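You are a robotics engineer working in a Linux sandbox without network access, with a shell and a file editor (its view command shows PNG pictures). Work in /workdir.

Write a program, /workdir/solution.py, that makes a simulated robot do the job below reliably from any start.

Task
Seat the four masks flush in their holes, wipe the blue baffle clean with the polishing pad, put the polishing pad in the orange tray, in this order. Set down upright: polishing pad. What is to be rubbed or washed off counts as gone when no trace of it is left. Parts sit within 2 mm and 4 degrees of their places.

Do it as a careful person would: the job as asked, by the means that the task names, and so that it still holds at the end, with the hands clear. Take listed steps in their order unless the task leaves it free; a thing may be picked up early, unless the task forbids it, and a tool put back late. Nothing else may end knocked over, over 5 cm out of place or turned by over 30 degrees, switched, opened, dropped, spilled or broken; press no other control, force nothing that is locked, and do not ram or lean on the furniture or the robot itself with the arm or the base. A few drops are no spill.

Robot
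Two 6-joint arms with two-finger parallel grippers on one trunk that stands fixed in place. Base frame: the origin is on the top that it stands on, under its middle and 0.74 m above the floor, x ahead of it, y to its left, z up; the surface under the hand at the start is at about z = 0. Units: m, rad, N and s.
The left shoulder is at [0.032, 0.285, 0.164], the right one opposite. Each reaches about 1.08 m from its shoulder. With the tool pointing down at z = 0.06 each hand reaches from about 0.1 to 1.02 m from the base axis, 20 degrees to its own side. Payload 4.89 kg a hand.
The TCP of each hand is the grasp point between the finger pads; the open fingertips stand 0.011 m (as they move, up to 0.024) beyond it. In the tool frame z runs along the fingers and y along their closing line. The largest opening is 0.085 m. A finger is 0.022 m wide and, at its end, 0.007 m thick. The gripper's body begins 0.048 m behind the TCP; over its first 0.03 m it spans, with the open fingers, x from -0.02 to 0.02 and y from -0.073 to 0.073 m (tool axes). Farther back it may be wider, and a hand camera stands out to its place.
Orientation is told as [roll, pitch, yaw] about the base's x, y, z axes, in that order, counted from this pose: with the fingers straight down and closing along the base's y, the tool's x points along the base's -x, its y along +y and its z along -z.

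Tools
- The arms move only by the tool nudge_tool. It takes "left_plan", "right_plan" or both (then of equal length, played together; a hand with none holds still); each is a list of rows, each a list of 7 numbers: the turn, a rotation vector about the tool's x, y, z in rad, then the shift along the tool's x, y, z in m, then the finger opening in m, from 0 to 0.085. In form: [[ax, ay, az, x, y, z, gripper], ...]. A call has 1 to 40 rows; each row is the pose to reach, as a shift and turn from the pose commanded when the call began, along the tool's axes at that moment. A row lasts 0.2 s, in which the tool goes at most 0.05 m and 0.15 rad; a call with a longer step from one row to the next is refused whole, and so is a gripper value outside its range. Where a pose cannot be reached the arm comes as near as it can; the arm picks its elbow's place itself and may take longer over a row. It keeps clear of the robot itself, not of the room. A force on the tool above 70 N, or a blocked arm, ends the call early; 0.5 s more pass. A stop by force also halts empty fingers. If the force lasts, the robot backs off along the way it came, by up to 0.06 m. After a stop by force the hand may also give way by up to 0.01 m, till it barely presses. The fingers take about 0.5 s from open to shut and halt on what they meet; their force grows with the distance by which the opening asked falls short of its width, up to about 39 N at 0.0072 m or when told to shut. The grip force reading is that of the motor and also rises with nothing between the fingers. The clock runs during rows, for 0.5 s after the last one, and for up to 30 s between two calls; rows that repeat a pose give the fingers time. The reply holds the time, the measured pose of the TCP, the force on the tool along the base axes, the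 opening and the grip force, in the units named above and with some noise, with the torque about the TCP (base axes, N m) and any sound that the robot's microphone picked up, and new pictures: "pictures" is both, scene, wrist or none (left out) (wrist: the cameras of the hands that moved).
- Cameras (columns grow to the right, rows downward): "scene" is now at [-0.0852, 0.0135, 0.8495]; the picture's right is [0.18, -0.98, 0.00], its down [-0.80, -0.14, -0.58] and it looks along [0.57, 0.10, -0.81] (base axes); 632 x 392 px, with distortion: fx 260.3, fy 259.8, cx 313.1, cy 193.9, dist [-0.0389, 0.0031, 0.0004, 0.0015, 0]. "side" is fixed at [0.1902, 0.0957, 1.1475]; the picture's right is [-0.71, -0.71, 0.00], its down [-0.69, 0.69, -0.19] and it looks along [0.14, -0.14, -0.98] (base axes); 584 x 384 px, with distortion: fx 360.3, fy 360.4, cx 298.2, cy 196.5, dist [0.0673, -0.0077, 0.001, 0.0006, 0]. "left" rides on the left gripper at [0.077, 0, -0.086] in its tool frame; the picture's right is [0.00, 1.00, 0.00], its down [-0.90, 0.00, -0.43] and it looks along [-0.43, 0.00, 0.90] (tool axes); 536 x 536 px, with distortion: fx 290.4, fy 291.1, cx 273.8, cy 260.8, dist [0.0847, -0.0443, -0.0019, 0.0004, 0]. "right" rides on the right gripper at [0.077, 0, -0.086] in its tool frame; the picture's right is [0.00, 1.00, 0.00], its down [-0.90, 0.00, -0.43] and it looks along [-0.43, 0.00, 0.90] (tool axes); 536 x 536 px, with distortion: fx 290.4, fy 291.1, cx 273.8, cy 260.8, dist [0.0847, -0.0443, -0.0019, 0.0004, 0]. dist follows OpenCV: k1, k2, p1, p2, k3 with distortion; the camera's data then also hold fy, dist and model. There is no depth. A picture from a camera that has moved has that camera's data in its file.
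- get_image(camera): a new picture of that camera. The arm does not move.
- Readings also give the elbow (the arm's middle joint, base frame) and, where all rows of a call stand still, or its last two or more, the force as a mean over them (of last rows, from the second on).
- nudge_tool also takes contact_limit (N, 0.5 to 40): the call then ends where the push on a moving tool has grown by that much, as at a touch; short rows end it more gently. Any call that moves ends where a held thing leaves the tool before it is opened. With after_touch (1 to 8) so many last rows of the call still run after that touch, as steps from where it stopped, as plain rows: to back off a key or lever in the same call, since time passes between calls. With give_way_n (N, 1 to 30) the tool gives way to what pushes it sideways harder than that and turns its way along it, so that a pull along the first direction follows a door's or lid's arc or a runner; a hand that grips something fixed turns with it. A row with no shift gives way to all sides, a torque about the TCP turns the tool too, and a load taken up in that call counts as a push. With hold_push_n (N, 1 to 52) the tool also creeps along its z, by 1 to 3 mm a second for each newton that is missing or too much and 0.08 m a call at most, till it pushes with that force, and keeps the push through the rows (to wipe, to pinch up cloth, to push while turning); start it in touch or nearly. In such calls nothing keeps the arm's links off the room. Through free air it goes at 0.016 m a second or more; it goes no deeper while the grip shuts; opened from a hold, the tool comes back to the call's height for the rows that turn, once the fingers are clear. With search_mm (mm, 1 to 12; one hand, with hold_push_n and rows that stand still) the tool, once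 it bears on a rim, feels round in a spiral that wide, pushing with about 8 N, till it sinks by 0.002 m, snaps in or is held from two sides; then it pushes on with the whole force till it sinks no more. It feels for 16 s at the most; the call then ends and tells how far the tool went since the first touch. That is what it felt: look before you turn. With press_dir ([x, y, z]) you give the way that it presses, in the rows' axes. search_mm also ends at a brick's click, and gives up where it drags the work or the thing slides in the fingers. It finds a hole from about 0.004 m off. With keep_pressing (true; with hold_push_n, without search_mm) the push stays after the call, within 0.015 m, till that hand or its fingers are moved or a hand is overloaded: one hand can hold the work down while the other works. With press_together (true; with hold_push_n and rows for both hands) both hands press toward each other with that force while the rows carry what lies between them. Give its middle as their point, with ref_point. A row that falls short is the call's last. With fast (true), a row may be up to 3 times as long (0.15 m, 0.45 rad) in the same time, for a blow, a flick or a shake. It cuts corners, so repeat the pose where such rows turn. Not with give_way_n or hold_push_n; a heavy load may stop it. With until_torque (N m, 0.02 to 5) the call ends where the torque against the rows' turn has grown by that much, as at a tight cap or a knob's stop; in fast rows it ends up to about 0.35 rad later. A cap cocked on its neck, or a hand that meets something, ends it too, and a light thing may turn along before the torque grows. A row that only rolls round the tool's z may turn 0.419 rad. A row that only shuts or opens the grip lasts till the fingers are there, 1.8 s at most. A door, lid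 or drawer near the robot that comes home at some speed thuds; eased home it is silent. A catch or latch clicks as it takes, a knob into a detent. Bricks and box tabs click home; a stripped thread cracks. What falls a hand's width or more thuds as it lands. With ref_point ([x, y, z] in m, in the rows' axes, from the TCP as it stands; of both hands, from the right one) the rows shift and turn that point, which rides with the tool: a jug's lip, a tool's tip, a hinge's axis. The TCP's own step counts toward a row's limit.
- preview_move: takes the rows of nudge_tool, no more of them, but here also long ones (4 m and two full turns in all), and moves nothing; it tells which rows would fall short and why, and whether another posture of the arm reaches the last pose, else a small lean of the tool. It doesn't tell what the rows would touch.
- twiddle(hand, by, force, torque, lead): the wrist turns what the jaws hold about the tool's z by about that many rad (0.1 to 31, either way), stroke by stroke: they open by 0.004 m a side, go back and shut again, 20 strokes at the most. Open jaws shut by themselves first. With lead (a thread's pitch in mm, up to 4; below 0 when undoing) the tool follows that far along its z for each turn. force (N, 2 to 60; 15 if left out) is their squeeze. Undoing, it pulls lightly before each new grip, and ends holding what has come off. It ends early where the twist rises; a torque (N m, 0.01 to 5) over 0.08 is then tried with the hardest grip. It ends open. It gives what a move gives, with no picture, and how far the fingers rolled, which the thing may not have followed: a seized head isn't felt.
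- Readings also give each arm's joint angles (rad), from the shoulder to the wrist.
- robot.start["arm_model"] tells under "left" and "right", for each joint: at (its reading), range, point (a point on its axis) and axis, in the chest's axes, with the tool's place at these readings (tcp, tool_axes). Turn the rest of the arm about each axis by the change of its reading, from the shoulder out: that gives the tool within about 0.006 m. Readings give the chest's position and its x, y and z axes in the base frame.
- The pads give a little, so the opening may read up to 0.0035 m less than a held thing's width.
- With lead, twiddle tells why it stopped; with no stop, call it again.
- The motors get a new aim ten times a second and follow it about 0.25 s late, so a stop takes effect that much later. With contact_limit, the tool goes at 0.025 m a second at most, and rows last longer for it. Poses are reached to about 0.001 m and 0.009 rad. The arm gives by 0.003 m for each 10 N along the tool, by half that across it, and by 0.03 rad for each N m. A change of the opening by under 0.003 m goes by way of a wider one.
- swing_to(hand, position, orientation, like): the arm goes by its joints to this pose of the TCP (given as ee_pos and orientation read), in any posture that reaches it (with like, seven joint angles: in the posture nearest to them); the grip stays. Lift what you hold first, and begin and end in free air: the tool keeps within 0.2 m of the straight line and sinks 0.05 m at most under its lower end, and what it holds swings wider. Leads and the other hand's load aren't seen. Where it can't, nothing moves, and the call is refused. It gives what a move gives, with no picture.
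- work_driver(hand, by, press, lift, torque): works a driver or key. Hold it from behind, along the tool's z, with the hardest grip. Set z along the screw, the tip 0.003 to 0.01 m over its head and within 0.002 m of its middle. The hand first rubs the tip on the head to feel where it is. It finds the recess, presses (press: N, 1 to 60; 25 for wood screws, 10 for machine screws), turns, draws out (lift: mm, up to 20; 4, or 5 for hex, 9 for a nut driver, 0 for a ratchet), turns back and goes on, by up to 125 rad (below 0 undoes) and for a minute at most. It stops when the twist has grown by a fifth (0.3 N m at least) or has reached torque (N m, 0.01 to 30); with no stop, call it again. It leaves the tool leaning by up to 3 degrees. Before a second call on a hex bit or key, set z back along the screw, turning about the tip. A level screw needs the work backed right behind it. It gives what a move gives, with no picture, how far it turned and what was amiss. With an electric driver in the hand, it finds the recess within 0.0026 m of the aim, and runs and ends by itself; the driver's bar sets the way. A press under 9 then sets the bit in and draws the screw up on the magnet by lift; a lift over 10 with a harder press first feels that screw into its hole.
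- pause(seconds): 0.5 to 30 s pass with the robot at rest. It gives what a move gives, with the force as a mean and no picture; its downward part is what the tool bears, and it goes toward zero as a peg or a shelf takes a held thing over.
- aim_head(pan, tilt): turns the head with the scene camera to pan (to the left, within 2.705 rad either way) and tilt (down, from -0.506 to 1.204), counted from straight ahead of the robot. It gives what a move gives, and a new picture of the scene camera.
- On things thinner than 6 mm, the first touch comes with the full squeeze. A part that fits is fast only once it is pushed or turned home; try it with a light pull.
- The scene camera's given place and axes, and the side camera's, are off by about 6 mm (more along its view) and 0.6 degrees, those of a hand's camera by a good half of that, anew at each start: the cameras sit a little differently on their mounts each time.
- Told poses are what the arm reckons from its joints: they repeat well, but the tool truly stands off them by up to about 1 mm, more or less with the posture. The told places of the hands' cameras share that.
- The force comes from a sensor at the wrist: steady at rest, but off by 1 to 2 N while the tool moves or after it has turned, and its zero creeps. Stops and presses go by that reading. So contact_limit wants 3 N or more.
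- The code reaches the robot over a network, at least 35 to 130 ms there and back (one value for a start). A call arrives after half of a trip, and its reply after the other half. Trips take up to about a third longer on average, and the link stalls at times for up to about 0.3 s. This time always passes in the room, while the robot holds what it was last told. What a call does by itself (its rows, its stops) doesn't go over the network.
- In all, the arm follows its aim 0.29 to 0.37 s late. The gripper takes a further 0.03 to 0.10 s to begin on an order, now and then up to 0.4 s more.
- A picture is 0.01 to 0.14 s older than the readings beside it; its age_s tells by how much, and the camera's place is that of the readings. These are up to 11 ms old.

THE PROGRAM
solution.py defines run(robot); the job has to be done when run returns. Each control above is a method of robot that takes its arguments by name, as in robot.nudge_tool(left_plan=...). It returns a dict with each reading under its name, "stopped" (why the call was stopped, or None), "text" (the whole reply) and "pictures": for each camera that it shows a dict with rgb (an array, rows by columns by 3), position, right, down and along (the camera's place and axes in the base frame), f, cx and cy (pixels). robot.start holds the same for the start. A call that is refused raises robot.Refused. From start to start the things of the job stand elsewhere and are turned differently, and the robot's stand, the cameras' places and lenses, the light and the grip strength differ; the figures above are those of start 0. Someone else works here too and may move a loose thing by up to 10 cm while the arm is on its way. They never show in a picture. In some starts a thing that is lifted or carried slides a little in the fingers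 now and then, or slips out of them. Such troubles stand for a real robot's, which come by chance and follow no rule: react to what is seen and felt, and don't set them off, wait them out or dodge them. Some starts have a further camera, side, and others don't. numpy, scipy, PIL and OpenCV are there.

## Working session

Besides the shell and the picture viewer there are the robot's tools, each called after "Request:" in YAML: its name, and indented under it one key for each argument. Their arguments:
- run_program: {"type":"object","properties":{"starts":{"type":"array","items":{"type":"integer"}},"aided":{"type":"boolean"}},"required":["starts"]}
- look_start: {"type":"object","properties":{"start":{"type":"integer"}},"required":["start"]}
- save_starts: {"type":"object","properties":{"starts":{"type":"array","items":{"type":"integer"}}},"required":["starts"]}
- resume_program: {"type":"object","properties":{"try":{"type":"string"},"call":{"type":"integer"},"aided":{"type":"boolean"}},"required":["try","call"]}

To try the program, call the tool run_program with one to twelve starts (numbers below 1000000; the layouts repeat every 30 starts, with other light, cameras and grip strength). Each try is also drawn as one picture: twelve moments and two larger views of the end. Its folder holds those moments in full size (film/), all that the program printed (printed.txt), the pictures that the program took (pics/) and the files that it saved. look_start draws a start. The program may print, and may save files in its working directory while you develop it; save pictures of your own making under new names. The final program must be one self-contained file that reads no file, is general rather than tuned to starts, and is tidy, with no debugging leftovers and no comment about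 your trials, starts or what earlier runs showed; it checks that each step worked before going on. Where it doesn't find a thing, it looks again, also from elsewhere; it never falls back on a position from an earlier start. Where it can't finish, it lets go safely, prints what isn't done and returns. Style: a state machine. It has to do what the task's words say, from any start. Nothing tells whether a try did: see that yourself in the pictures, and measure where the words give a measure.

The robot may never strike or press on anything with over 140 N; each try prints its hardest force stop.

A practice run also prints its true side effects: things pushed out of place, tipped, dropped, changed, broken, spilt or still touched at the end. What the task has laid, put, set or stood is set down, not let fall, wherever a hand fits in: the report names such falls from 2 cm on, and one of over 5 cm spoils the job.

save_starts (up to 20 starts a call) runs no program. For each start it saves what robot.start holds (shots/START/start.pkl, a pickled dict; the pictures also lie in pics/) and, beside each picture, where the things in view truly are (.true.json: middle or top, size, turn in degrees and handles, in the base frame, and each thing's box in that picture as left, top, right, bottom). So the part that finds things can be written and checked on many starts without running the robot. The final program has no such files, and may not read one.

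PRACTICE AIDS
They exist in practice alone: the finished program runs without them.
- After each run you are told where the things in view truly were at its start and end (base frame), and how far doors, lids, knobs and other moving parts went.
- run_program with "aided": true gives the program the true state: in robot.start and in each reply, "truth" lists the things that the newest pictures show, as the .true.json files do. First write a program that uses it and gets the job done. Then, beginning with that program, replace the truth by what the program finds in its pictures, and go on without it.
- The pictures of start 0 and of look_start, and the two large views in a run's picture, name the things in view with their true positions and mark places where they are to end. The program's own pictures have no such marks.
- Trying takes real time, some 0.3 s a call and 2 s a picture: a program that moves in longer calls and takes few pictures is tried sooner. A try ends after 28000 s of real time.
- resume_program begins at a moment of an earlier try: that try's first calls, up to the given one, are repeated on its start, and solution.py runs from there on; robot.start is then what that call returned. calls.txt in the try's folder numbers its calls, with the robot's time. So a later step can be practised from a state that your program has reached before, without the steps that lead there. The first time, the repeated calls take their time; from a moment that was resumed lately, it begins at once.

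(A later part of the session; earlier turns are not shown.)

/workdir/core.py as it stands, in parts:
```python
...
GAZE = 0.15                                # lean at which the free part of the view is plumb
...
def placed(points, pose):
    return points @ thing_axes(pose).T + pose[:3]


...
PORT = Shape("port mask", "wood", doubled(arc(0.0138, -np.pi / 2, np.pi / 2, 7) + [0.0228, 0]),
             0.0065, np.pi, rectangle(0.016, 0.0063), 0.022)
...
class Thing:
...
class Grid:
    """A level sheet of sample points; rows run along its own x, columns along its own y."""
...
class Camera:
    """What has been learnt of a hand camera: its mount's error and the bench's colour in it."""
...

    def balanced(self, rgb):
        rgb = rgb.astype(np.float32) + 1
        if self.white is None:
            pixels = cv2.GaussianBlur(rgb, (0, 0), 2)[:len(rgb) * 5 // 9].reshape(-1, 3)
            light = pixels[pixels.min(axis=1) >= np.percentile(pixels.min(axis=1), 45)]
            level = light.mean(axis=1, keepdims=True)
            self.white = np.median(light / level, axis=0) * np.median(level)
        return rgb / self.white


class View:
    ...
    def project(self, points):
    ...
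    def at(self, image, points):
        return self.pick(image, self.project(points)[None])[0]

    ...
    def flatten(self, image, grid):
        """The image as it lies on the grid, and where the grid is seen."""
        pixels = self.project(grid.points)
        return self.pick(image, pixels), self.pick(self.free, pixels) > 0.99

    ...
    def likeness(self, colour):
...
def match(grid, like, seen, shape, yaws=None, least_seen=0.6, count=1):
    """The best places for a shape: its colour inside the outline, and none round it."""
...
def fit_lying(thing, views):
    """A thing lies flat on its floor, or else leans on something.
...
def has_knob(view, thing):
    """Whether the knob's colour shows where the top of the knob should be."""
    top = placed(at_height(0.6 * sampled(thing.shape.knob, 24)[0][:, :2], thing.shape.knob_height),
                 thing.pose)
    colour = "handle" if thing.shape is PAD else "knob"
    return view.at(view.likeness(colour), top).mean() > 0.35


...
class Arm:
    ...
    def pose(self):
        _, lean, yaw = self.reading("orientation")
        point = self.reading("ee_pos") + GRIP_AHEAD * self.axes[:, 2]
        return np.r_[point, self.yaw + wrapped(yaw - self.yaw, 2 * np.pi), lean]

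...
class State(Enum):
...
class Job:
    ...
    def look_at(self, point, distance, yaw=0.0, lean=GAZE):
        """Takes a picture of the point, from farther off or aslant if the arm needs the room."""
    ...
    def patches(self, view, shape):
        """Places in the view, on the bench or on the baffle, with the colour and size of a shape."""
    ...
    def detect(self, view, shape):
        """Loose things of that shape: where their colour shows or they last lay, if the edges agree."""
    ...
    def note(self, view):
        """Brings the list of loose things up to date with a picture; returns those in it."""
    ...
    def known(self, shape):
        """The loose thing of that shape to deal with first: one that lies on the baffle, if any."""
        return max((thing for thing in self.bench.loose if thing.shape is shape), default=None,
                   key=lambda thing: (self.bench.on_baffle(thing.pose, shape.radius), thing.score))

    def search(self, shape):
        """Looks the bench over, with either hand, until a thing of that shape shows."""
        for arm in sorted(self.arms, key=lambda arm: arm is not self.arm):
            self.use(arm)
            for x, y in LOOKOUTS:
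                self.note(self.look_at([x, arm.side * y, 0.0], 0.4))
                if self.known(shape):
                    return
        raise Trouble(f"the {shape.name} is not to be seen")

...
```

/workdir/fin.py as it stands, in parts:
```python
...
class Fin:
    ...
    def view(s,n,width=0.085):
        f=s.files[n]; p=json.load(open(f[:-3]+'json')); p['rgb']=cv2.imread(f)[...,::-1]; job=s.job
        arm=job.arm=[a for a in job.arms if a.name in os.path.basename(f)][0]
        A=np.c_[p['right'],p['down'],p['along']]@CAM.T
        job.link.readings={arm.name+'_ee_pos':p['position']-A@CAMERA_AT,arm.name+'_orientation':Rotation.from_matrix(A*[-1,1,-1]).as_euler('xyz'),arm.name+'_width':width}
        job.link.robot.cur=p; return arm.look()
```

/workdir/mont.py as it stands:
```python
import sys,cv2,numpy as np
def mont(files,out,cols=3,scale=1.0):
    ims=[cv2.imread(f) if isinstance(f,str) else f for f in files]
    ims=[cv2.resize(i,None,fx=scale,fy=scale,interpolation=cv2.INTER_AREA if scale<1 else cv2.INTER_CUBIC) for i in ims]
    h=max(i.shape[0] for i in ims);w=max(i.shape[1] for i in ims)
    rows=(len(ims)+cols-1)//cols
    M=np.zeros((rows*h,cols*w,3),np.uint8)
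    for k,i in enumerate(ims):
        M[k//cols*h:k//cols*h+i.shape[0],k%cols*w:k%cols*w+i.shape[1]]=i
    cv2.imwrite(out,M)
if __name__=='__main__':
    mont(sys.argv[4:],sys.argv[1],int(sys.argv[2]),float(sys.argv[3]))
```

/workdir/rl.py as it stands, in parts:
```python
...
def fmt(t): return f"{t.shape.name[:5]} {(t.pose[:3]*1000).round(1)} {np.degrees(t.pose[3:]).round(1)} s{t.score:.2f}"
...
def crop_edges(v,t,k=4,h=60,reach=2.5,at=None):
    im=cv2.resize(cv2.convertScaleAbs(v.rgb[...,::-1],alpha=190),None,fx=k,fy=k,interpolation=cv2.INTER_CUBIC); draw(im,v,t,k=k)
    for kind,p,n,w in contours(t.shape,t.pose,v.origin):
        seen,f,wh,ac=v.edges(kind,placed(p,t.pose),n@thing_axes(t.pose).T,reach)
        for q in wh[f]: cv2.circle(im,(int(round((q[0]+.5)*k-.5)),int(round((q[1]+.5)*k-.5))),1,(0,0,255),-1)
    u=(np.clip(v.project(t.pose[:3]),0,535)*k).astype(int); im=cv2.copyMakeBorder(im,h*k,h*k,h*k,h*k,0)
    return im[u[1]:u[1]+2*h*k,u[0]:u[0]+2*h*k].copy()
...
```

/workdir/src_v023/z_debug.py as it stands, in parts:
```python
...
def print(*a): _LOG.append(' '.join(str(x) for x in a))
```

View /workdir/v/a.png

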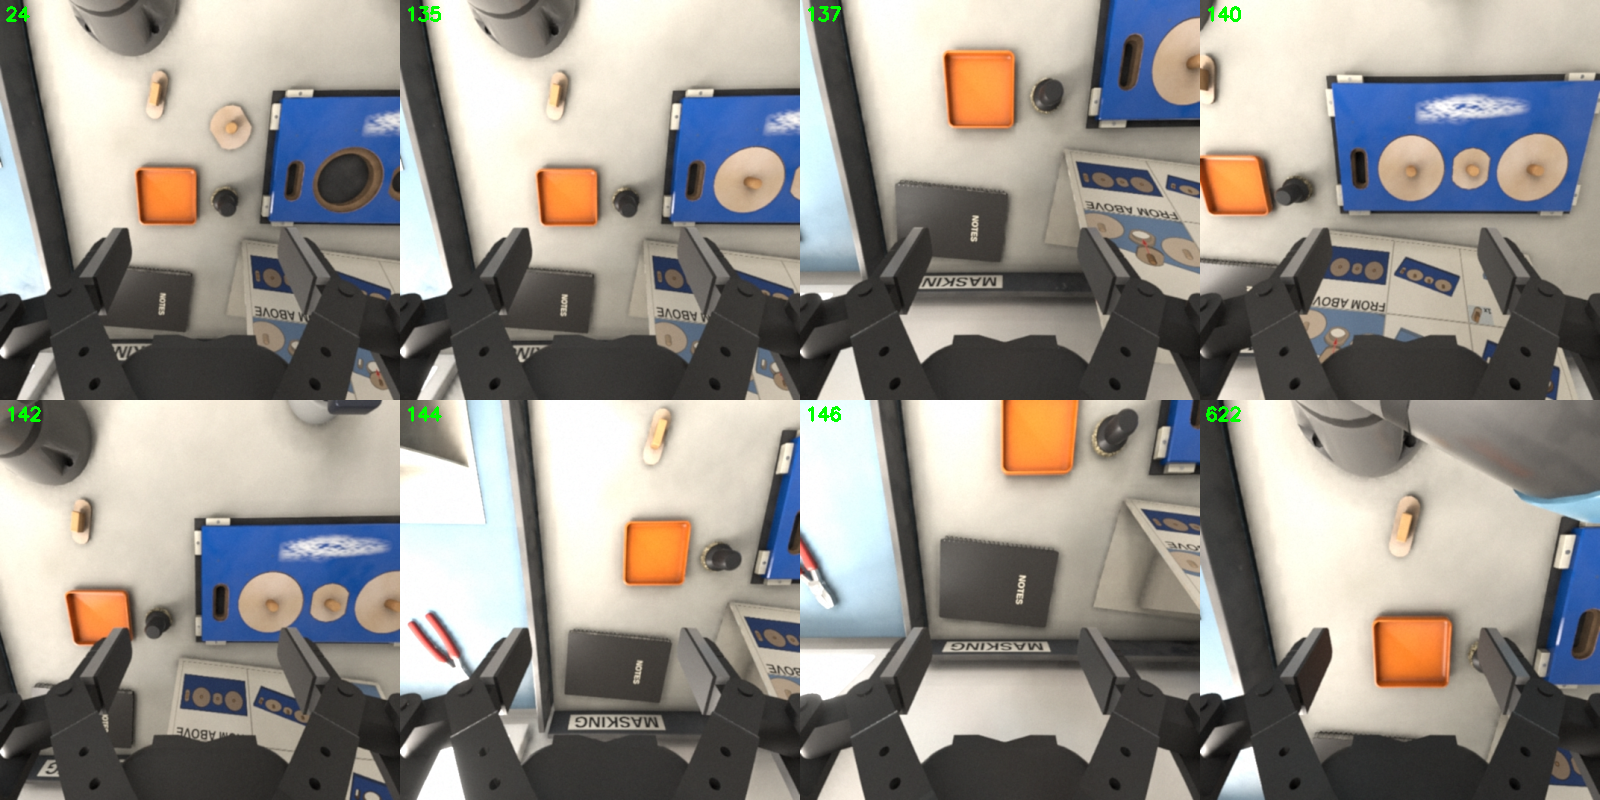

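```bash
cd /workdir && cat > t1.py <<'EOF'
from fin import *
r=Fin('025_start20022')
for k in range(3): r.job.filled[k]=r.job.holes[k]
print(r.job.arm.camera.white)
T=Thing(PORT,np.r_[0.191,-0.38,0.0065,np.radians(-15),0,0])
ims=[]
for n in [24,135,142,144,181,188,190,620,622]:
    v=r.view(n)
    out=[]
    ps=r.job.patches(v,PORT)
    g=Grid(T.pose,0.06,0.0065,0.002); like,seen=v.flatten(v.likeness('wood'),g); m=match(g,like,seen,PORT)[0]
    f=fit_lying(m,[v])
    print(n,len(ps),fmt(m),'|',fmt(f),has_knob(v,f),'| true-start',fmt(fit_lying(T,[v])), [fmt(t) for t in r.job.detect(v,PORT)])
    if n in (24,142,144,620):
        a=crop_edges(v,f,k=4,h=48)
        u=v.project(f.pose[:3]).astype(int); L=cv2.copyMakeBorder((v.likeness('wood')*255).astype(np.uint8),48,48,48,48,0)[u[1]:u[1]+96,u[0]:u[0]+96]
        ims.append(np.vstack([a,cv2.cvtColor(cv2.resize(L,None,fx=4,fy=4,interpolation=0),cv2.COLOR_GRAY2BGR)]))
cv2.imwrite('v/a.png',np.hstack(ims))
v=r.view(135)
for nm,p in (('plate',[0.03,0,0]),('plate2',[-0.03,0,0]),('knob',[0,0,0.022]),('bench',[0,0.035,0]),('bench',[0,-0.035,0])):
    q=placed(np.array([p]),T.pose); print(nm,[round(float(v.at(t,q)[0]),3) for t in v.tones], (v.at(v.rgb,q)*v.camera.white).round())
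EOF
python t1.py
```

```text
[200.7597 192.4529 177.5017]
24 1 port  [ 189.  -380.     6.5] [162.   0.   0.] s0.75 | port  [ 190.7 -381.1    5.1] [165.    1.8  -0.9] s0.86 False | true-start port  [ 190.7 -381.1    5.1] [-15.    1.9  -0.9] s0.86 []
135 2 port  [ 185.  -378.     6.5] [162.   0.   0.] s0.67 | port  [ 190.5 -380.9    5.1] [165.6   0.2  -2. ] s0.85 False | true-start port  [ 190.5 -381.     4.8] [-15.1   2.1  -0.5] s0.86 []
142 2 port  [ 187.  -378.     6.5] [162.   0.   0.] s0.71 | port  [ 191.3 -380.5    6.4] [164.6  -0.   -0. ] s0.88 False | true-start port  [ 191.3 -380.5    6.4] [-15.4  -0.   -0. ] s0.88 []
144 1 port  [ 177.  -378.     6.5] [171.   0.   0.] s0.65 | port  [ 179.  -377.8    6.5] [164.6  -0.    0. ] s0.49 False | true-start port  [ 190.8 -381.     6.4] [-14.6  -0.   -0. ] s0.81 []
181 2 port  [ 185.  -378.     6.5] [162.   0.   0.] s0.66 | port  [ 190.8 -380.8    5.6] [165.7   2.2  -2.4] s0.85 False | true-start port  [ 190.8 -380.7    5.8] [-14.4   3.2  -2.2] s0.84 []
188 2 port  [ 189.  -376.     6.5] [162.   0.   0.] s0.52 | port  [ 190.9 -380.3    6.5] [165.5  -0.   -0. ] s0.75 False | true-start port  [ 190.9 -380.3    6.5] [-14.5  -0.   -0. ] s0.75 []
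190 0 port  [ 173.  -376.     6.5] [171.   0.   0.] s0.40 | port  [ 171.  -375.7    6.5] [166.1  -0.    0. ] s0.45 False | true-start port  [ 190.8 -380.9    6.5] [-14.6  -0.   -0. ] s0.82 []
620 1 port  [ 191.  -380.     6.5] [162.   0.   0.] s0.78 | port  [ 190.9 -380.6    6.4] [164.9  -0.   -0. ] s0.82 True | true-start port  [ 190.9 -380.6    6.4] [-15.1  -0.   -0. ] s0.82 ['port  [ 190.9 -380.6    6.4] [164.9  -0.   -0. ] s1.59']
622 1 port  [ 189.  -380.     6.5] [162.   0.   0.] s0.79 | port  [ 190.9 -380.5    6.4] [165.  -0.  -0.] s0.85 True | true-start port  [ 190.9 -380.5    6.4] [-15.  -0.  -0.] s0.85 ['port  [ 190.9 -380.5    6.4] [165.  -0.  -0.] s1.63']
plate [-0.034, 0.044, 1.317] [[256. 253. 223.]]
plate2 [0.109, 0.098, 1.193] [[239. 206. 172.]]
knob [0.081, 0.27, 1.271] [[255. 225. 158.]]
bench [0.002, -0.006, 1.22] [[244. 233. 216.]]
bench [-0.042, -0.013, 1.343] [[256. 256. 239.]]
```

View /workdir/v/a.png

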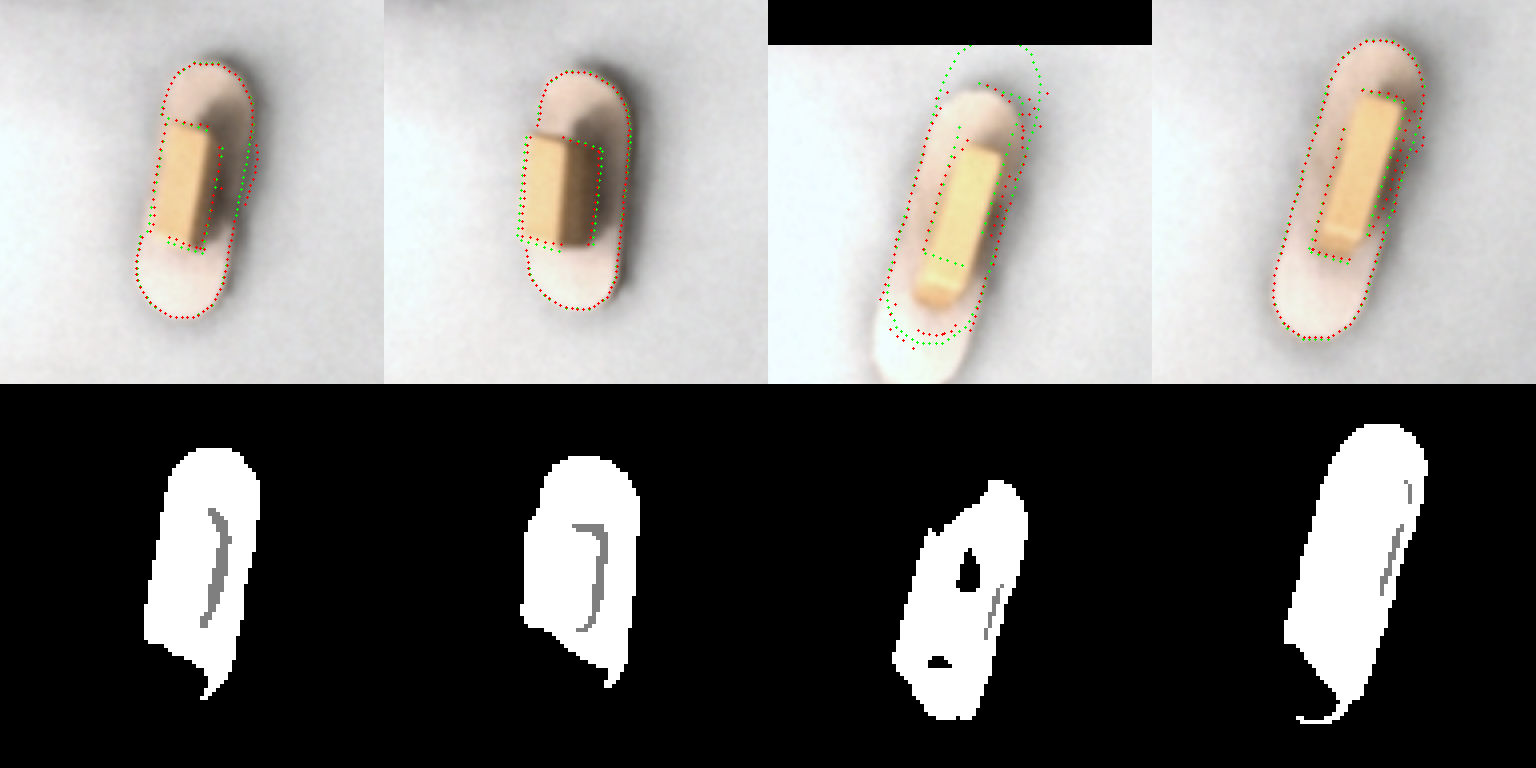

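```bash
cd /workdir && ls *.py | tr '\n' ' '; nproc; ls shots | wc -l; ls -d runs/*/meta.pkl | cut -d/ -f2 | cut -c1-3 | sort | uniq -c | tr '\n' ' '; cat > t2.py <<'EOF'
from rl import *
rows={}
for d in sorted(glob.glob('runs/0[12]*_start*')):
    st=d.split('start')[1]
    for arm in ('right','left'):
        fs=[f for f in sorted(glob.glob(d+f'/pics/*_{arm}.png')) if '/000' not in f]
        if len(fs)<8: continue
        c=Camera(); c.balanced(cv2.imread(fs[0])[...,::-1])
        im=cv2.imread(fs[6 if arm=='right' else 5])[...,::-1][60:300,150:400]
        rows[st,arm]=(c.white,(im>=254).mean(axis=(0,1)),np.median(im.reshape(-1,3),axis=0),d)
L=sorted(rows.items(),key=lambda kv:-kv[1][2].max())
print(len(L))
for k,v in L[:14]+L[-5:]: print(k,v[0].round(),v[1].round(3),v[2],v[3])
im=cv2.imread('runs/025_start20022/pics/135_right.png')[...,::-1]
print(np.bincount(im[...,0].ravel())[240:])
print(im[112:140:3,204:216,0])
EOF
python t2.py
```

```text
cal0.py core.py devlib.py dot.py e1.py e2.py e3.py e4.py e5.py ed.py fin.py kin.py m1.py m2.py mont.py moves.py odd.py regress.py rl.py seatlog.py solution.py sweep.py t1.py t10.py t11.py t12.py t13.py t14.py t15.py t16.py t17.py t18.py t19.py t2.py t20.py t21.py t22.py t23.py t24.py t25.py t26.py t3.py t4.py t5.py t6.py t7.py t8.py t9.py tl.py truth.py vis0.py wipecheck.py wipefin.py 2
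40
      1 007       4 008      12 009       3 010      12 011       3 012       4 013       6 014       6 015       4 016      12 017       8 018       8 019      12 020      12 021      12 023 234
('20022', 'right') [201. 192. 178.] [0.067 0.008 0.   ] [218. 196. 179.] runs/025_start20022
('61', 'right') [194. 186. 175.] [0.122 0.019 0.   ] [217. 197. 185.] runs/020_start61
('21133', 'right') [160. 143. 129.] [0.004 0.    0.   ] [194. 163. 146.] runs/025_start21133
('30021', 'right') [156. 150. 146.] [0.007 0.    0.   ] [190. 173. 168.] runs/025_start30021
('62', 'right') [157. 145. 131.] [0. 0. 0.] [188. 163. 146.] runs/020_start62
('29', 'right') [153. 150. 143.] [0. 0. 0.] [185. 169. 160.] runs/016_start29
('26688', 'right') [137. 132. 124.] [0. 0. 0.] [184. 167. 156.] runs/025_start26688
('33', 'right') [166. 167. 162.] [0. 0. 0.] [182. 173. 168.] runs/017_start33
('39', 'right') [133. 131. 124.] [0. 0. 0.] [182. 168. 158.] runs/017_start39
('108', 'right') [133. 129. 119.] [0. 0. 0.] [182. 164. 151.] runs/022_start108
('118', 'right') [148. 142. 131.] [0. 0. 0.] [182. 166. 153.] runs/022_start118
('54', 'right') [143. 139. 131.] [0. 0. 0.] [180. 163. 153.] runs/020_start54
('14110', 'right') [156. 154. 143.] [0. 0. 0.] [180. 167. 155.] runs/024_start14110
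('78', 'right') [151. 150. 146.] [0. 0. 0.] [178. 165. 160.] runs/023_start78
('59', 'left') [103. 103. 101.] [0. 0. 0.] [93. 92. 91.] runs/020_start59
('86', 'left') [107. 107. 102.] [0. 0. 0.] [93.  91.  89.5] runs/023_start86
('15221', 'left') [110. 107. 100.] [0. 0. 0.] [93. 88. 85.] runs/024_start15221
('49', 'left') [102. 102.  99.] [0. 0. 0.] [86. 84. 84.] runs/019_start49
('79', 'left') [72. 70. 66.] [0. 0. 0.] [65. 62. 60.] runs/023_start79
[ 1369  1412  1387  1356  1417  1419  1444  1464  1439  1533  1603  1953  2923  5183  8280 24603]
[[252 238 225 217 220 225 213 186 157 138 127 122]
 [255 255 254 255 255 255 254 253 242 199 155 128]
 [255 255 255 255 255 255 255 255 246 193 146 130]
 [255 254 255 255 255 255 255 255 218 161 130 121]
 [255 255 254 255 255 255 255 243 194 146 125 113]
 [255 253 253 255 255 255 255 218 161 131 116 104]
 [255 255 255 255 255 255 246 192 147 128 113  91]
 [255 254 255 255 255 255 220 167 140 124 103  91]
 [255 252 255 255 255 241 189 152 137 123 118 119]
 [252 253 253 255 251 217 174 149 139 140 149 154]]
```

```bash
cd /workdir && sed -n 1330,1725p solution.py
```

```text
        options = []
        for (yaw, cost), lean in itertools.product(turns, np.radians(
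                [-30, -20, 0, 15, 25, 32, 38, 44, 50, 56])):
            roll = abs(turned(normal, -yaw)[1])
            if abs(yaw) > 3.8 or roll > (0.14 if thing.fallen else 0.5):
                continue
            grasp = self.grasp_pose(thing, yaw, lean)
            cost += self.strain(grasp) + 3 * roll
            if cost == np.inf:
                continue
            cost += self.strain(shifted(drawn_back(grasp, 0.03), 0.01 * UP))
            room = self.bench.hand_headroom(self.arm, grasp, self.approach_opening(thing, yaw), blocks, 0.004)
            cost += 400 * max(0.003 - room, 0) + 1.5 * abs(lean - liked_lean) + 1.5 * (lean < 0)
            cost += 0.15 * abs(yaw + 0.4 * self.arm.side)
            cost += 2 * sum(apart(bad, grasp) < 0.02 and np.abs(bad[3:] - grasp[3:]).max() < 0.2
                            for bad in self.bad_grasps)
            options += [(cost + extra, grasp, place)
                        for extra, place in self.place_options(thing, grasp)[:2] if cost + extra < np.inf]
        return sorted(options, key=lambda option: option[0])

    def approach(self):
        """Brings the open hand up to the thing and sees that it still lies there."""
        arm, thing = self.arm, self.target
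        for _, grasp, place in self.grasp_options(thing)[:60]:
            hover = shifted(drawn_back(grasp, 0.05), 0.015 * UP)
            corners = self.bench.route(arm, arm.pose, hover)
            if (corners and self.bench.route(arm, drawn_back(grasp, 0.02), shifted(place, 0.02 * UP), True)
                    and arm.can_follow(stepped([*corners, grasp], 0.04))):
                break
        else:
            raise Trouble(f"the {thing.shape.name} is out of reach")
        self.travel(hover)
        self.grasp, self.place_yaw = grasp, place[3]
        if thing.fallen:
            return State.GRIP
        near = [new for new in self.note(arm.look())
                if new.shape is thing.shape and apart(new.pose, thing.pose) < 0.008
                and abs(wrapped(new.pose[3] - thing.pose[3], thing.shape.period)) < 0.15]
        if not near:
            print(f"the {thing.shape.name} is not where it was seen; looking again")
            self.note(self.look_at(thing.pose, 0.36))
            return State.LOCATE
        self.target = near[0]
        turn = wrapped(self.target.pose[3] - thing.pose[3], thing.shape.period)
        self.grasp = self.grasp_pose(self.target, grasp[3] + turn * thing.shape.has_bar, grasp[4])
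        return State.GRIP

    def clasp(self, thing, grasp):
        """Goes the last of the way and shuts the fingers, which centre the knob and square it up."""
        arm = self.arm
        arm.move(grasp, step=0.005, contact_limit=8.0)
        if np.linalg.norm((arm.pose - grasp)[:3]) > 0.005:
            raise Trouble(f"the fingers did not get round the {thing.shape.name}")
        arm.set_fingers(0.0)
        sizes = np.ptp(thing.shape.knob, axis=0)
        if not sizes.min() - 0.004 < arm.reading("width") < sizes.max() + 0.004:
            raise Trouble(f"the fingers did not shut on the {thing.shape.name}")
        pose, across = thing.pose.copy(), arm.axes[:2, 1]
        pose[:2] -= across * (across @ (pose - np.r_[arm.pose, 0])[:2])
        pose[4:] = across * (across @ pose[4:])
        if thing.shape.has_bar:
            pose[3] -= wrapped(pose[3] - arm.pose[3], np.pi / 2)
        arm.take(Thing(thing.shape, pose))

    def grip(self):
        arm, thing, grasp = self.arm, self.target, self.grasp
        self.bad_grasps.append(grasp)
        arm.opening = self.approach_opening(thing, grasp[3])
        arm.move(drawn_back(grasp, 0.045 if thing.shape is PAD else 0.035), step=0.008, rest=1)
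        self.clasp(thing, grasp)
        self.bad_grasps.pop()
        self.handled.add(thing.shape)
        self.forget(thing)
        self.stowed = self.stowed and thing.shape is not PAD
        arm.move(shifted(drawn_back(arm.pose, 0.002), 0.012 * UP), step=0.005, rest=2)
        return State.STAND_UP if thing.fallen else State.CHECK_GRIP

    def check_grip(self):
        """Sees that the thing has come up with the fingers."""
        arm = self.arm
        view, guess = arm.look(), arm.load()
        fit = fit_held(guess, view, arm.pose[3])
        off = fit.pose - guess.pose
        firm = fit.score > 0.6 and off[2] > -0.0045 and np.hypot(*off[4:]) < 0.12 + self.target.tilt
        if not firm and self.visits[State.PUT_BACK, self.hole] < 3:
            print(f"the {self.shape.name} has slid in the fingers")
            return State.PUT_BACK
        if self.shape is PAD:
            return State.STOW if self.wiped else State.WIPE
        arm.take(fit)
        view.hide(fit.rim(32, 0.004)[0])
        self.note(view)
        return State.CARRY

    # ---- states: seating a mask

    def over_hole(self, height):
        """The hand pose with the mask's underside that high over the baffle."""
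        hole, grip = self.arm.holes[self.hole], self.arm.grip
        spot = shifted(hole.pose, (height + hole.shape.thickness) * UP)
        amiss = spot[3] - self.arm.load(grip.level_at(spot, self.place_yaw)).pose[3]
        return grip.level_at(spot, self.place_yaw + wrapped(amiss, hole.shape.period))

    def carry(self):
        """Takes the mask low over the baffle's plain strip to its hole."""
        arm = self.arm
        for cost, place in self.place_options(arm.load(), arm.pose):
            self.place_yaw = place[3]
            goal = self.over_hole(0.012)
            strip = shifted(goal, [*turned([-0.085, 0.0], self.bench.baffle[2]), 0.0])
            for goals in ([strip, goal], [goal])[apart(arm.pose, goal) < 0.085:]:
                if cost < np.inf and all(self.strain(b) < np.inf and self.bench.route(arm, a, b, True)
                                         for a, b in zip([arm.pose, *goals], goals)):
                    self.travel(*goals)
                    return State.ALIGN
        raise Trouble(f"the {self.shape.name} cannot be brought to its hole in this grip")

    def align(self):
        """Centres the mask just over its hole, by what the camera sees of it."""
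        arm = self.arm
        for tolerance in (0.0006, 0.0006, 0.0006, 0.0008, 0.001, 0.0015, 0.002):
            fit = fit_held(arm.load(), arm.look(), arm.pose[3])
            if fit.score < 0.55:
                raise Trouble(f"the {self.shape.name} is not clearly seen in the fingers")
            arm.take(fit)
            goal = self.over_hole(0.003)
            off = goal - arm.pose
            if np.hypot(*off[:2]) < tolerance and abs(off[2]) < 0.002 and np.abs(off[3:]).max() < 0.02:
                return State.SEAT
            if self.strain(goal) == np.inf:
                raise Trouble(f"the {self.shape.name} has turned too far in the fingers")
            if arm.move(goal, step=0.005, rest=2, contact_limit=2 * TOUCH):
                raise Trouble(f"the {self.shape.name} met something over its hole")
        raise Trouble(f"the {self.shape.name} does not come to stand over its hole")

    def seat(self):
        """Lowers the mask until it bears, pushes it home and lets go."""
        arm = self.arm
        top = arm.holes[self.hole].pose[2]
        over, home = self.over_hole(0.002), self.over_hole(-0.009)
        arm.follow([over, *stepped([over, home], 0.001)], contact_limit=TOUCH)
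        if arm.load().pose[2] - top > 0.0027:
            print(f"the {self.shape.name} bears on the rim; feeling for the hole")
            arm.press([arm.pose] * 3, SEAT_PUSH, search_mm=3)
        else:
            arm.press([arm.pose] * 6, SEAT_PUSH)
        proud = arm.load().pose[2] - top
        if proud > 0.0027 and self.visits[State.SEAT, self.hole] % 3:
            arm.move(shifted(arm.pose, 0.018 * UP), step=0.004, rest=2)
            return State.ALIGN
        self.let_go()
        return State.CHECK_SEAT

    def let_go(self):
        """Opens the fingers and draws the hand clear."""
        arm = self.arm
        arm.set_fingers(min(float(arm.reading("width")) + 0.016, WIDE_OPEN))
        arm.move(shifted(drawn_back(arm.pose, 0.035), 0.02 * UP), step=0.012)
        arm.opening = WIDE_OPEN

    def seated_mask(self, number, views):
        """The mask in that hole if it sits flush and true there, else None."""
        hole = self.arm.holes[number]
        mask = fit_seated(hole, views)
        off = mask.pose - hole.pose
        flush = (mask.score > 0.65
                 and all(has_knob(view, mask) and not is_open(view, hole) for view in views)
                 and abs(off[2]) < 0.0028 and mask.rim(32)[0][:, 2].max() < hole.pose[2] + 0.0045
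                 and np.hypot(*off[:2]) < 0.003 and abs(wrapped(off[3], mask.shape.period)) < 0.06)
        return mask if flush else None

    def views_of_hole(self, number):
        yaw = -0.3 * self.arm.side * (self.visits[State.SURVEY, self.hole] % 3)
        return [self.look_at(self.arm.holes[number].pose, 0.18, yaw, lean) for lean in (0.4, -0.1)]

    def check_seat(self):
        mask = self.seated_mask(self.hole, self.views_of_hole(self.hole))
        if mask is None:
            print(f"the {self.shape.name} does not sit flush")
            return State.SURVEY
        self.filled[self.hole] = mask
        return State.CHOOSE

    # ---- states: wiping

    def strokes(self):
        """Overlapping lanes along the baffle that cover the dirt and keep off the knobs."""
        grid = self.baffle_grid()
        limit = BAFFLE_SIZE / 2 - 0.018
        labels, count = ndimage.label(ndimage.binary_dilation(self.dirt, iterations=15))
        strokes = []
        for label in range(1, count + 1):
            spots = grid.local[self.dirt & (labels == label)]
            low, high = spots.min(axis=0), spots.max(axis=0)
            inset = np.array([min(0.01, (high - low)[0] / 2 - 0.004), -0.02])
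            low, high = np.clip([low + inset, high - inset], -limit, limit)
            lanes = np.linspace(low[0], high[0], int(np.ceil((high - low)[0] / 0.014)) + 1)
            ends = [low[1], high[1]][::int(-self.arm.side)]
            corners = [np.array([x, y, 0, 0, 0]) for x in lanes for y in (*ends, ends[0])]
            corners.append(np.array([lanes.mean(), ends[1], 0, 0, 0]))
            points = turned(stepped([corners[0], *corners], 0.012)[:, :2], self.bench.baffle[2])
            points += self.bench.baffle[:2]
            free = cdist(points, [hole.pose[:2] for hole in self.holes]).min(axis=1) > 0.047
            strokes += [points[part] for part in ndimage.find_objects(ndimage.label(free)[0])]
        return strokes

    def set_down(self, floor):
        """Lowers the load on a floor of about that height until it bears."""
        arm = self.arm
        drop = arm.load().pose[2] - self.shape.thickness - floor + 0.016
        if not arm.move(shifted(arm.pose, -drop * UP), step=0.002, contact_limit=TOUCH):
            raise Trouble(f"the {self.shape.name} met nothing to stand on")

    def pad_over(self, spot):
        """The hand pose with the pad just clear of what stands at the spot."""
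        disc = np.array([[*spot[:2], 0.0, PAD.radius]])
        height = 0.013 + PAD.thickness - self.bench.headroom(disc, self.bench.blocks(), 0.006)
        poses = [self.arm.grip.level_at(np.r_[spot[:2], height], -self.arm.side * yaw)
                 for yaw in (0.0, 0.4, 0.8, 1.2, 1.57, -0.4)]
        return min(poses, key=lambda pose: self.strain(pose) + 0.1 * abs(pose[3]))

    def bring_pad(self, spot):
        """Carries the pad to the spot; it crosses the baffle's end squarely, away from the knobs."""
        way = self.bench.on_baffle(spot) - self.bench.on_baffle(self.arm.pose)
        gate = [self.pad_over(self.baffle_point(STRIP, self.arm.side * (BAFFLE_SIZE[1] / 2 + out)))
                for out in ((0.055, -0.03)[::way] if way else ())]
        self.travel(*(pose for pose in gate if self.strain(pose) < np.inf), self.pad_over(spot))

    def wipe(self):
        """Rubs over the dirt; a pad that has slid, or has not worked, is first gripped afresh."""
        arm = self.arm
        top = arm.holes[0].pose[2]
        if not self.dirt.any():                            # none shows, so all the plain strip is wiped
            self.dirt = self.baffle_grid().local[..., 0] < STRIP
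        for stroke in self.strokes():
            self.bring_pad(stroke[0])
            self.set_down(top)
            pad = Thing(PAD, np.r_[stroke[0], top + PAD.thickness, 0, 0, 0])
            if self.wipes or abs(arm.load().pose[2] - pad.pose[2]) > 0.005:
                arm.set_fingers(self.approach_opening(pad, 0.0))
                self.clasp(pad, self.grasp_pose(pad, *arm.pose[3:]))
            arm.press([arm.pose] * 4, WIPE_PUSH)
            offset = arm.pose[:2] - stroke[0]
            for part in np.array_split(stroke, len(stroke) // 25 + 1):
                arm.press([np.r_[point + offset, arm.pose[2:]] for point in part], WIPE_PUSH)
            arm.move(shifted(arm.pose, 0.015 * UP), step=0.006)
        self.wipes += 1
        return State.CHECK_WIPE

    def look_past_pad(self):
        view, pad = self.see_load()[0], self.arm.load()
        view.hide(placed(np.vstack([at_height(circle(0.035), z) for z in (-0.02, 0.01)]), pad.pose))
        view.hide(placed(np.vstack([at_height(circle(0.022), z) for z in (0.0, 0.05)]), pad.pose))
        return view

    def check_wipe(self):
        """Glides back along the wiped lacquer and looks at it, the pad still in hand."""
        grid = self.baffle_grid()
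        limit = BAFFLE_SIZE / 2 - 0.03
        low, high = grid.local[self.dirt].min(axis=0), grid.local[self.dirt].max(axis=0)
        stops = np.linspace(low[1] - 0.04, high[1] + 0.04, 3 + int((high - low)[1] / 0.055))
        views = []
        for y in stops[::int(self.arm.side)]:
            self.bring_pad(self.baffle_point(*np.clip([high[0] + 0.012, y], -limit, limit)))
            views.append(self.look_past_pad())
        self.dirt = find_dirt(views, grid, self.arm.holes)[0]
        self.clean = not self.dirt.any()
        return State.STOW if self.wiped else State.WIPE

    # ---- states: putting the pad away

    def stow(self):
        """Carries the pad over the tray, sees that the tray is under it, and stands it there."""
        arm, tray = self.arm, self.known(TRAY)
        self.bring_pad(tray.pose)
        view, grid = self.look_past_pad(), Grid(tray.pose, 0.18, TRAY.thickness, 0.0015)
        seen = match(grid, *view.flatten(view.likeness("orange"), grid), TRAY, least_seen=0.2)[0]
        self.forget(tray)
        if seen.score < 0.55:
            raise Trouble("the orange tray is not where it was seen")
        self.bench.loose.append(seen)
        if apart(seen.pose, tray.pose) > 0.01:
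            return State.STOW
        self.set_down(TRAY_FLOOR)
        arm.press([arm.pose] * 4, WIPE_PUSH)
        self.let_go()
        return State.CHECK_STOW

    def check_stow(self):
        views = [self.look_at(self.known(TRAY).pose, 0.25, 0.0, lean) for lean in (-0.15, GAZE)]
        self.note(views[-1])
        pad, tray = self.known(PAD), self.known(TRAY)
        if pad:
            pad = refine(pad, views, ASKEW)
            inside = np.abs(turned(pad.pose[:2] - tray.pose[:2], -tray.pose[3])).max() < 0.025
            self.stowed = inside and pad.tilt < 0.15 and pad.pose[2] < TRAY_FLOOR + PAD.thickness + 0.006
        if not self.stowed:
            print("the pad does not stand in the tray")
        return State.CHOOSE

    def check_all(self):
        """With the hands empty: the masks are still in place, and no dirt is left anywhere."""
        middle = np.r_[self.bench.baffle[:2], BAFFLE_TOP]
        views = [self.look_at(middle + [ahead, aside * self.arm.side, 0], 0.29)
                 for ahead, aside in ((-0.03, -0.07), (0.03, 0.0), (-0.03, 0.07))]
        self.dirt = find_dirt(views, self.baffle_grid(), self.arm.holes)[0]
        self.clean = not self.dirt.any()
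        for number in list(self.filled):
            seeing = [view for view in views if view.sees(self.holes[number].pose[None, :3] + 0.024 * UP)[0]]
            if not (seeing and self.seated_mask(number, seeing)
                    or self.seated_mask(number, self.views_of_hole(number))):
                print(f"the {MASKS[number].name} has come out of its seat")
                del self.filled[number]
        if not self.wiped or len(self.filled) < len(MASKS):
            return State.SURVEY
        self.travel(self.arm.home)
        return State.DONE

    # ---- states: after trouble

    def recover(self):
        """Gets an empty hand clear, and looks for what it has lost."""
        arm = self.arm
        last = arm.load() if arm.grip else None
        self.link.readings = self.link.robot.pause(seconds=0.8)
        if last and arm.reading("width") > EMPTY:
            return State.PUT_BACK
        arm.grip = None
        if arm.pose[2] < 0.15:
            self.let_go()
        arm.opening = WIDE_OPEN
        if last:
            self.note(self.look_at(np.r_[last.pose[:2], 0.0], 0.33))
        return State.SURVEY if all(arm.holes for arm in self.arms) else State.CHOOSE

    def put_back(self):
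        """Stands the load where it was taken from, so that it can be gripped afresh."""
        arm = self.arm
        carried = apart(arm.pose, self.grasp) > 0.01
        if carried:
            arm.move(shifted(arm.pose, 0.015 * UP), step=0.005)
            self.travel(shifted(self.grasp, 0.03 * UP))
        arm.move(shifted(self.grasp, -0.012 * UP), step=0.002, contact_limit=TOUCH)
        self.let_go()
        self.bench.loose.append(self.target)
        return State.SURVEY if carried else State.LOCATE

    def stand_up(self):
        """Stands a fallen thing on the baffle, or lays it there so that the next grip can."""
        spot = self.spare_spot(self.shape)
        self.travel(self.arm.grip.level_at(spot, self.place_yaw))
        self.set_down(BAFFLE_TOP)
        self.let_go()
        self.note(self.look_at(spot, 0.28))
        return State.LOCATE

    def survey(self):
        """Sees where the baffle now stands, and what lies on it or in the hole to be filled."""
        arm = self.arm
        distance = 0.33 + 0.02 * (self.visits[State.SURVEY, self.hole] % 3)
        view = self.look_at(self.baffle_point(0.0, 0.0), distance)
        shift, score = find_shift(view, arm.holes, self.bench.baffle)
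        if score < 0.5:
            raise Trouble("the baffle's holes are not clearly seen")
        if max(apart(placed(hole.pose[:3], shift), hole.pose) for hole in arm.holes) > 0.0012:
            print("the baffle has shifted")
            for thing in itertools.chain(self.filled.values(), *(each.holes for each in self.arms)):
                thing.pose[:2] = placed(thing.pose[:3], shift)[:2]
                thing.pose[3] += shift[3]
            middle = placed(self.baffle_point(0.0, 0.0), shift)
            self.bench.baffle = np.r_[middle[:2], self.bench.baffle[2] + shift[3]]
        self.note(view)
        if self.hole is None or is_open(view, arm.holes[self.hole]):
            return State.CHOOSE
        mask = self.known(self.shape)
        return State.CHOOSE if mask and self.bench.on_baffle(mask.pose, 0.06) else State.CHECK_SEAT

    def give_up(self):
        """Stands what is held on whatever is under it, and takes the hand away."""
        arm = self.arm
        if arm.grip:
            arm.grip = None
            arm.move(shifted(arm.pose, -arm.pose[2] * UP), step=0.003, contact_limit=TOUCH)
        self.let_go()
        self.travel(arm.home)
        return State.DONE


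def run(robot):
    Job(robot).run()
```

```bash
cd /workdir && cat regress.py; cp core.py core_old.py; python - <<'EOF'
import re
p='/workdir/src/b_vision.py'; s=open(p).read()
old='''    def balanced(self, rgb):
        rgb = rgb.astype(np.float32) + 1
'''
new='''    def balanced(self, rgb):
        """The colours against the bench's.

        Wood is about as red as it is yellow, which tells its red where that is burnt out.
        """
        burnt = rgb[..., 0] > 250
        rgb = rgb.astype(np.float32) + 1
'''
assert old in s; s=s.replace(old,new)
old='''        return rgb / self.white
'''
new='''        rgb /= self.white
        red, green, blue = rgb[burnt].T
        rgb[burnt, 0] = np.maximum(red, green * np.minimum(green / blue, 2.0) ** 0.85)
        return rgb
'''
assert old in s; s=s.replace(old,new); open(p,'w').write(s)
p='/workdir/src/d_job.py'; s=open(p).read()
old='''        """Looks the bench over, with either hand, until a thing of that shape shows."""
'''
new='''        """Looks the bench over with either hand, each time from other places, until the shape shows."""
        again = self.visits[State.LOCATE, self.hole] - 1
        distance, lean = 0.4 - 0.09 * (again % 2), GAZE + 0.15 * (again % 3)
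'''
assert old in s; s=s.replace(old,new)
old='''                self.note(self.look_at([x, arm.side * y, 0.0], 0.4))
                if self.known(shape):'''
new='''                self.note(self.look_at([x, arm.side * y, 0.0], distance, 0.0, lean))
                if self.known(shape):'''
assert old in s; s=s.replace(old,new); open(p,'w').write(s)
EOF
cat src/a_parts.py src/b_vision.py src/c_arm.py src/d_job.py > core.py; python t1.py
```

```text
from fin import *
from multiprocessing import Pool
def one(d):
    r=Run(d); j=r.job; out=[]; n=0; j.handled={PAD,PORT}
    for i,m in enumerate(r.meta):
        if m['state'] not in('locate','approach','recover','survey','check_stow','stand_up') or m['grip'] or not m['truth']: continue
        v=r.view(i); fresh=j.note(v)
        for t in fresh:
            T=true_thing(r,i,t.shape,t.pose); n+=1
            if T is None or apart(T.pose,t.pose)>(0.02 if t.fallen or t.shape is TRAY else 0.007) or t.fallen!=(T.true_tilt>60): out.append(f"FP {d[5:]} {i} {m['state']} {fmt(t)} true {T and fmt(T)}")
        for s in (WOOFER,TWEETER,PORT,PAD):
            for x in r.truth(i):
                if x['name']!=s.name: continue
                T=true_thing(r,i,s,x['centre'])
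                if any(apart(T.pose,h.pose)<.01 for h in j.holes) or apart(T.pose,v.origin)>.7*v.origin[2]: continue
                if v.sees(np.vstack([T.rim(16,.004)[0],T.pose[:3]+s.knob_height*UP])).all() and not any(t.shape is s and apart(t.pose,T.pose)<.02 for t in fresh): out.append(f"MISS {d[5:]} {i} {m['state']} {fmt(T)} {T.true_tilt}")
    return out,n
res=Pool(2).map(one,sum((sorted(glob.glob(f'runs/{p}_start*')) for p in sys.argv[1:]),[]))
print(sum(n for _,n in res),'detections'); print('\n'.join(' '.join(l.split()) for o,_ in res for l in o))
[200.7597 192.4529 177.5017]
24 1 port  [ 189.  -380.     6.5] [162.   0.   0.] s0.76 | port  [ 190.6 -381.1    4.5] [165.2   0.9  -1.3] s0.85 True | true-start port  [ 190.6 -381.     4.6] [-14.8   0.9  -1.3] s0.85 ['port  [ 190.6 -381.1    4.6] [165.2   0.9  -1.2] s1.61']
135 2 port  [ 185.  -378.     6.5] [162.   0.   0.] s0.69 | port  [ 190.8 -380.5    6.4] [165.  -0.  -0.] s0.71 True | true-start port  [ 190.8 -380.5    6.4] [-15.  -0.  -0.] s0.70 ['port  [ 190.8 -380.5    6.4] [165.  -0.  -0.] s1.40']
142 2 port  [ 189.  -380.     6.5] [162.   0.   0.] s0.72 | port  [ 191.2 -380.4    6.4] [164.7  -0.   -0. ] s0.86 True | true-start port  [ 191.2 -380.4    6.4] [-15.3  -0.   -0. ] s0.86 ['port  [ 191.2 -380.4    6.4] [164.7  -0.   -0. ] s1.58']
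144 1 port  [ 177.  -378.     6.5] [171.   0.   0.] s0.73 | port  [ 180.7 -377.9    6.5] [164.1  -0.    0. ] s0.49 True | true-start port  [ 191.1 -381.     6.4] [-15.2  -0.   -0. ] s0.82 []
181 2 port  [ 185.  -378.     6.5] [162.   0.   0.] s0.69 | port  [ 191.  -380.3    6.4] [165.1  -0.   -0. ] s0.70 True | true-start port  [ 191.  -380.3    6.4] [-14.9  -0.   -0. ] s0.69 ['port  [ 191.  -380.3    6.4] [165.1  -0.   -0. ] s1.38']
188 3 port  [ 189.  -380.     6.5] [162.   0.   0.] s0.64 | port  [ 191.1 -380.2    6.4] [164.2  -0.   -0. ] s0.82 True | true-start port  [ 191.1 -380.2    6.4] [-15.8  -0.   -0. ] s0.82 ['port  [ 191.1 -380.2    6.4] [164.2  -0.   -0. ] s1.46']
190 1 port  [ 173.  -376.     6.5] [171.   0.   0.] s0.69 | port  [ 169.8 -375.1    6.5] [165.6  -0.    0. ] s0.40 False | true-start port  [ 191.1 -380.8    6.4] [-15.3   0.   -0. ] s0.81 []
620 1 port  [ 191.  -380.     6.5] [162.   0.   0.] s0.78 | port  [ 190.9 -380.6    6.4] [164.9  -0.   -0. ] s0.81 True | true-start port  [ 190.9 -380.6    6.4] [-15.1  -0.   -0. ] s0.81 ['port  [ 190.9 -380.6    6.4] [164.9  -0.   -0. ] s1.58']
622 1 port  [ 189.  -380.     6.5] [162.   0.   0.] s0.79 | port  [ 190.9 -380.5    6.3] [165.  -0.  -0.] s0.84 True | true-start port  [ 190.9 -380.5    6.3] [-15.  -0.  -0.] s0.84 ['port  [ 190.9 -380.5    6.3] [165.  -0.  -0.] s1.63']
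plate [0.038, 0.044, 1.367] [[275. 253. 223.]]
plate2 [0.109, 0.098, 1.193] [[239. 206. 172.]]
knob [0.23, 0.27, 1.475] [[295. 225. 158.]]
bench [0.002, -0.006, 1.22] [[244. 233. 216.]]
bench [-0.011, -0.013, 1.343] [[264. 256. 239.]]
```

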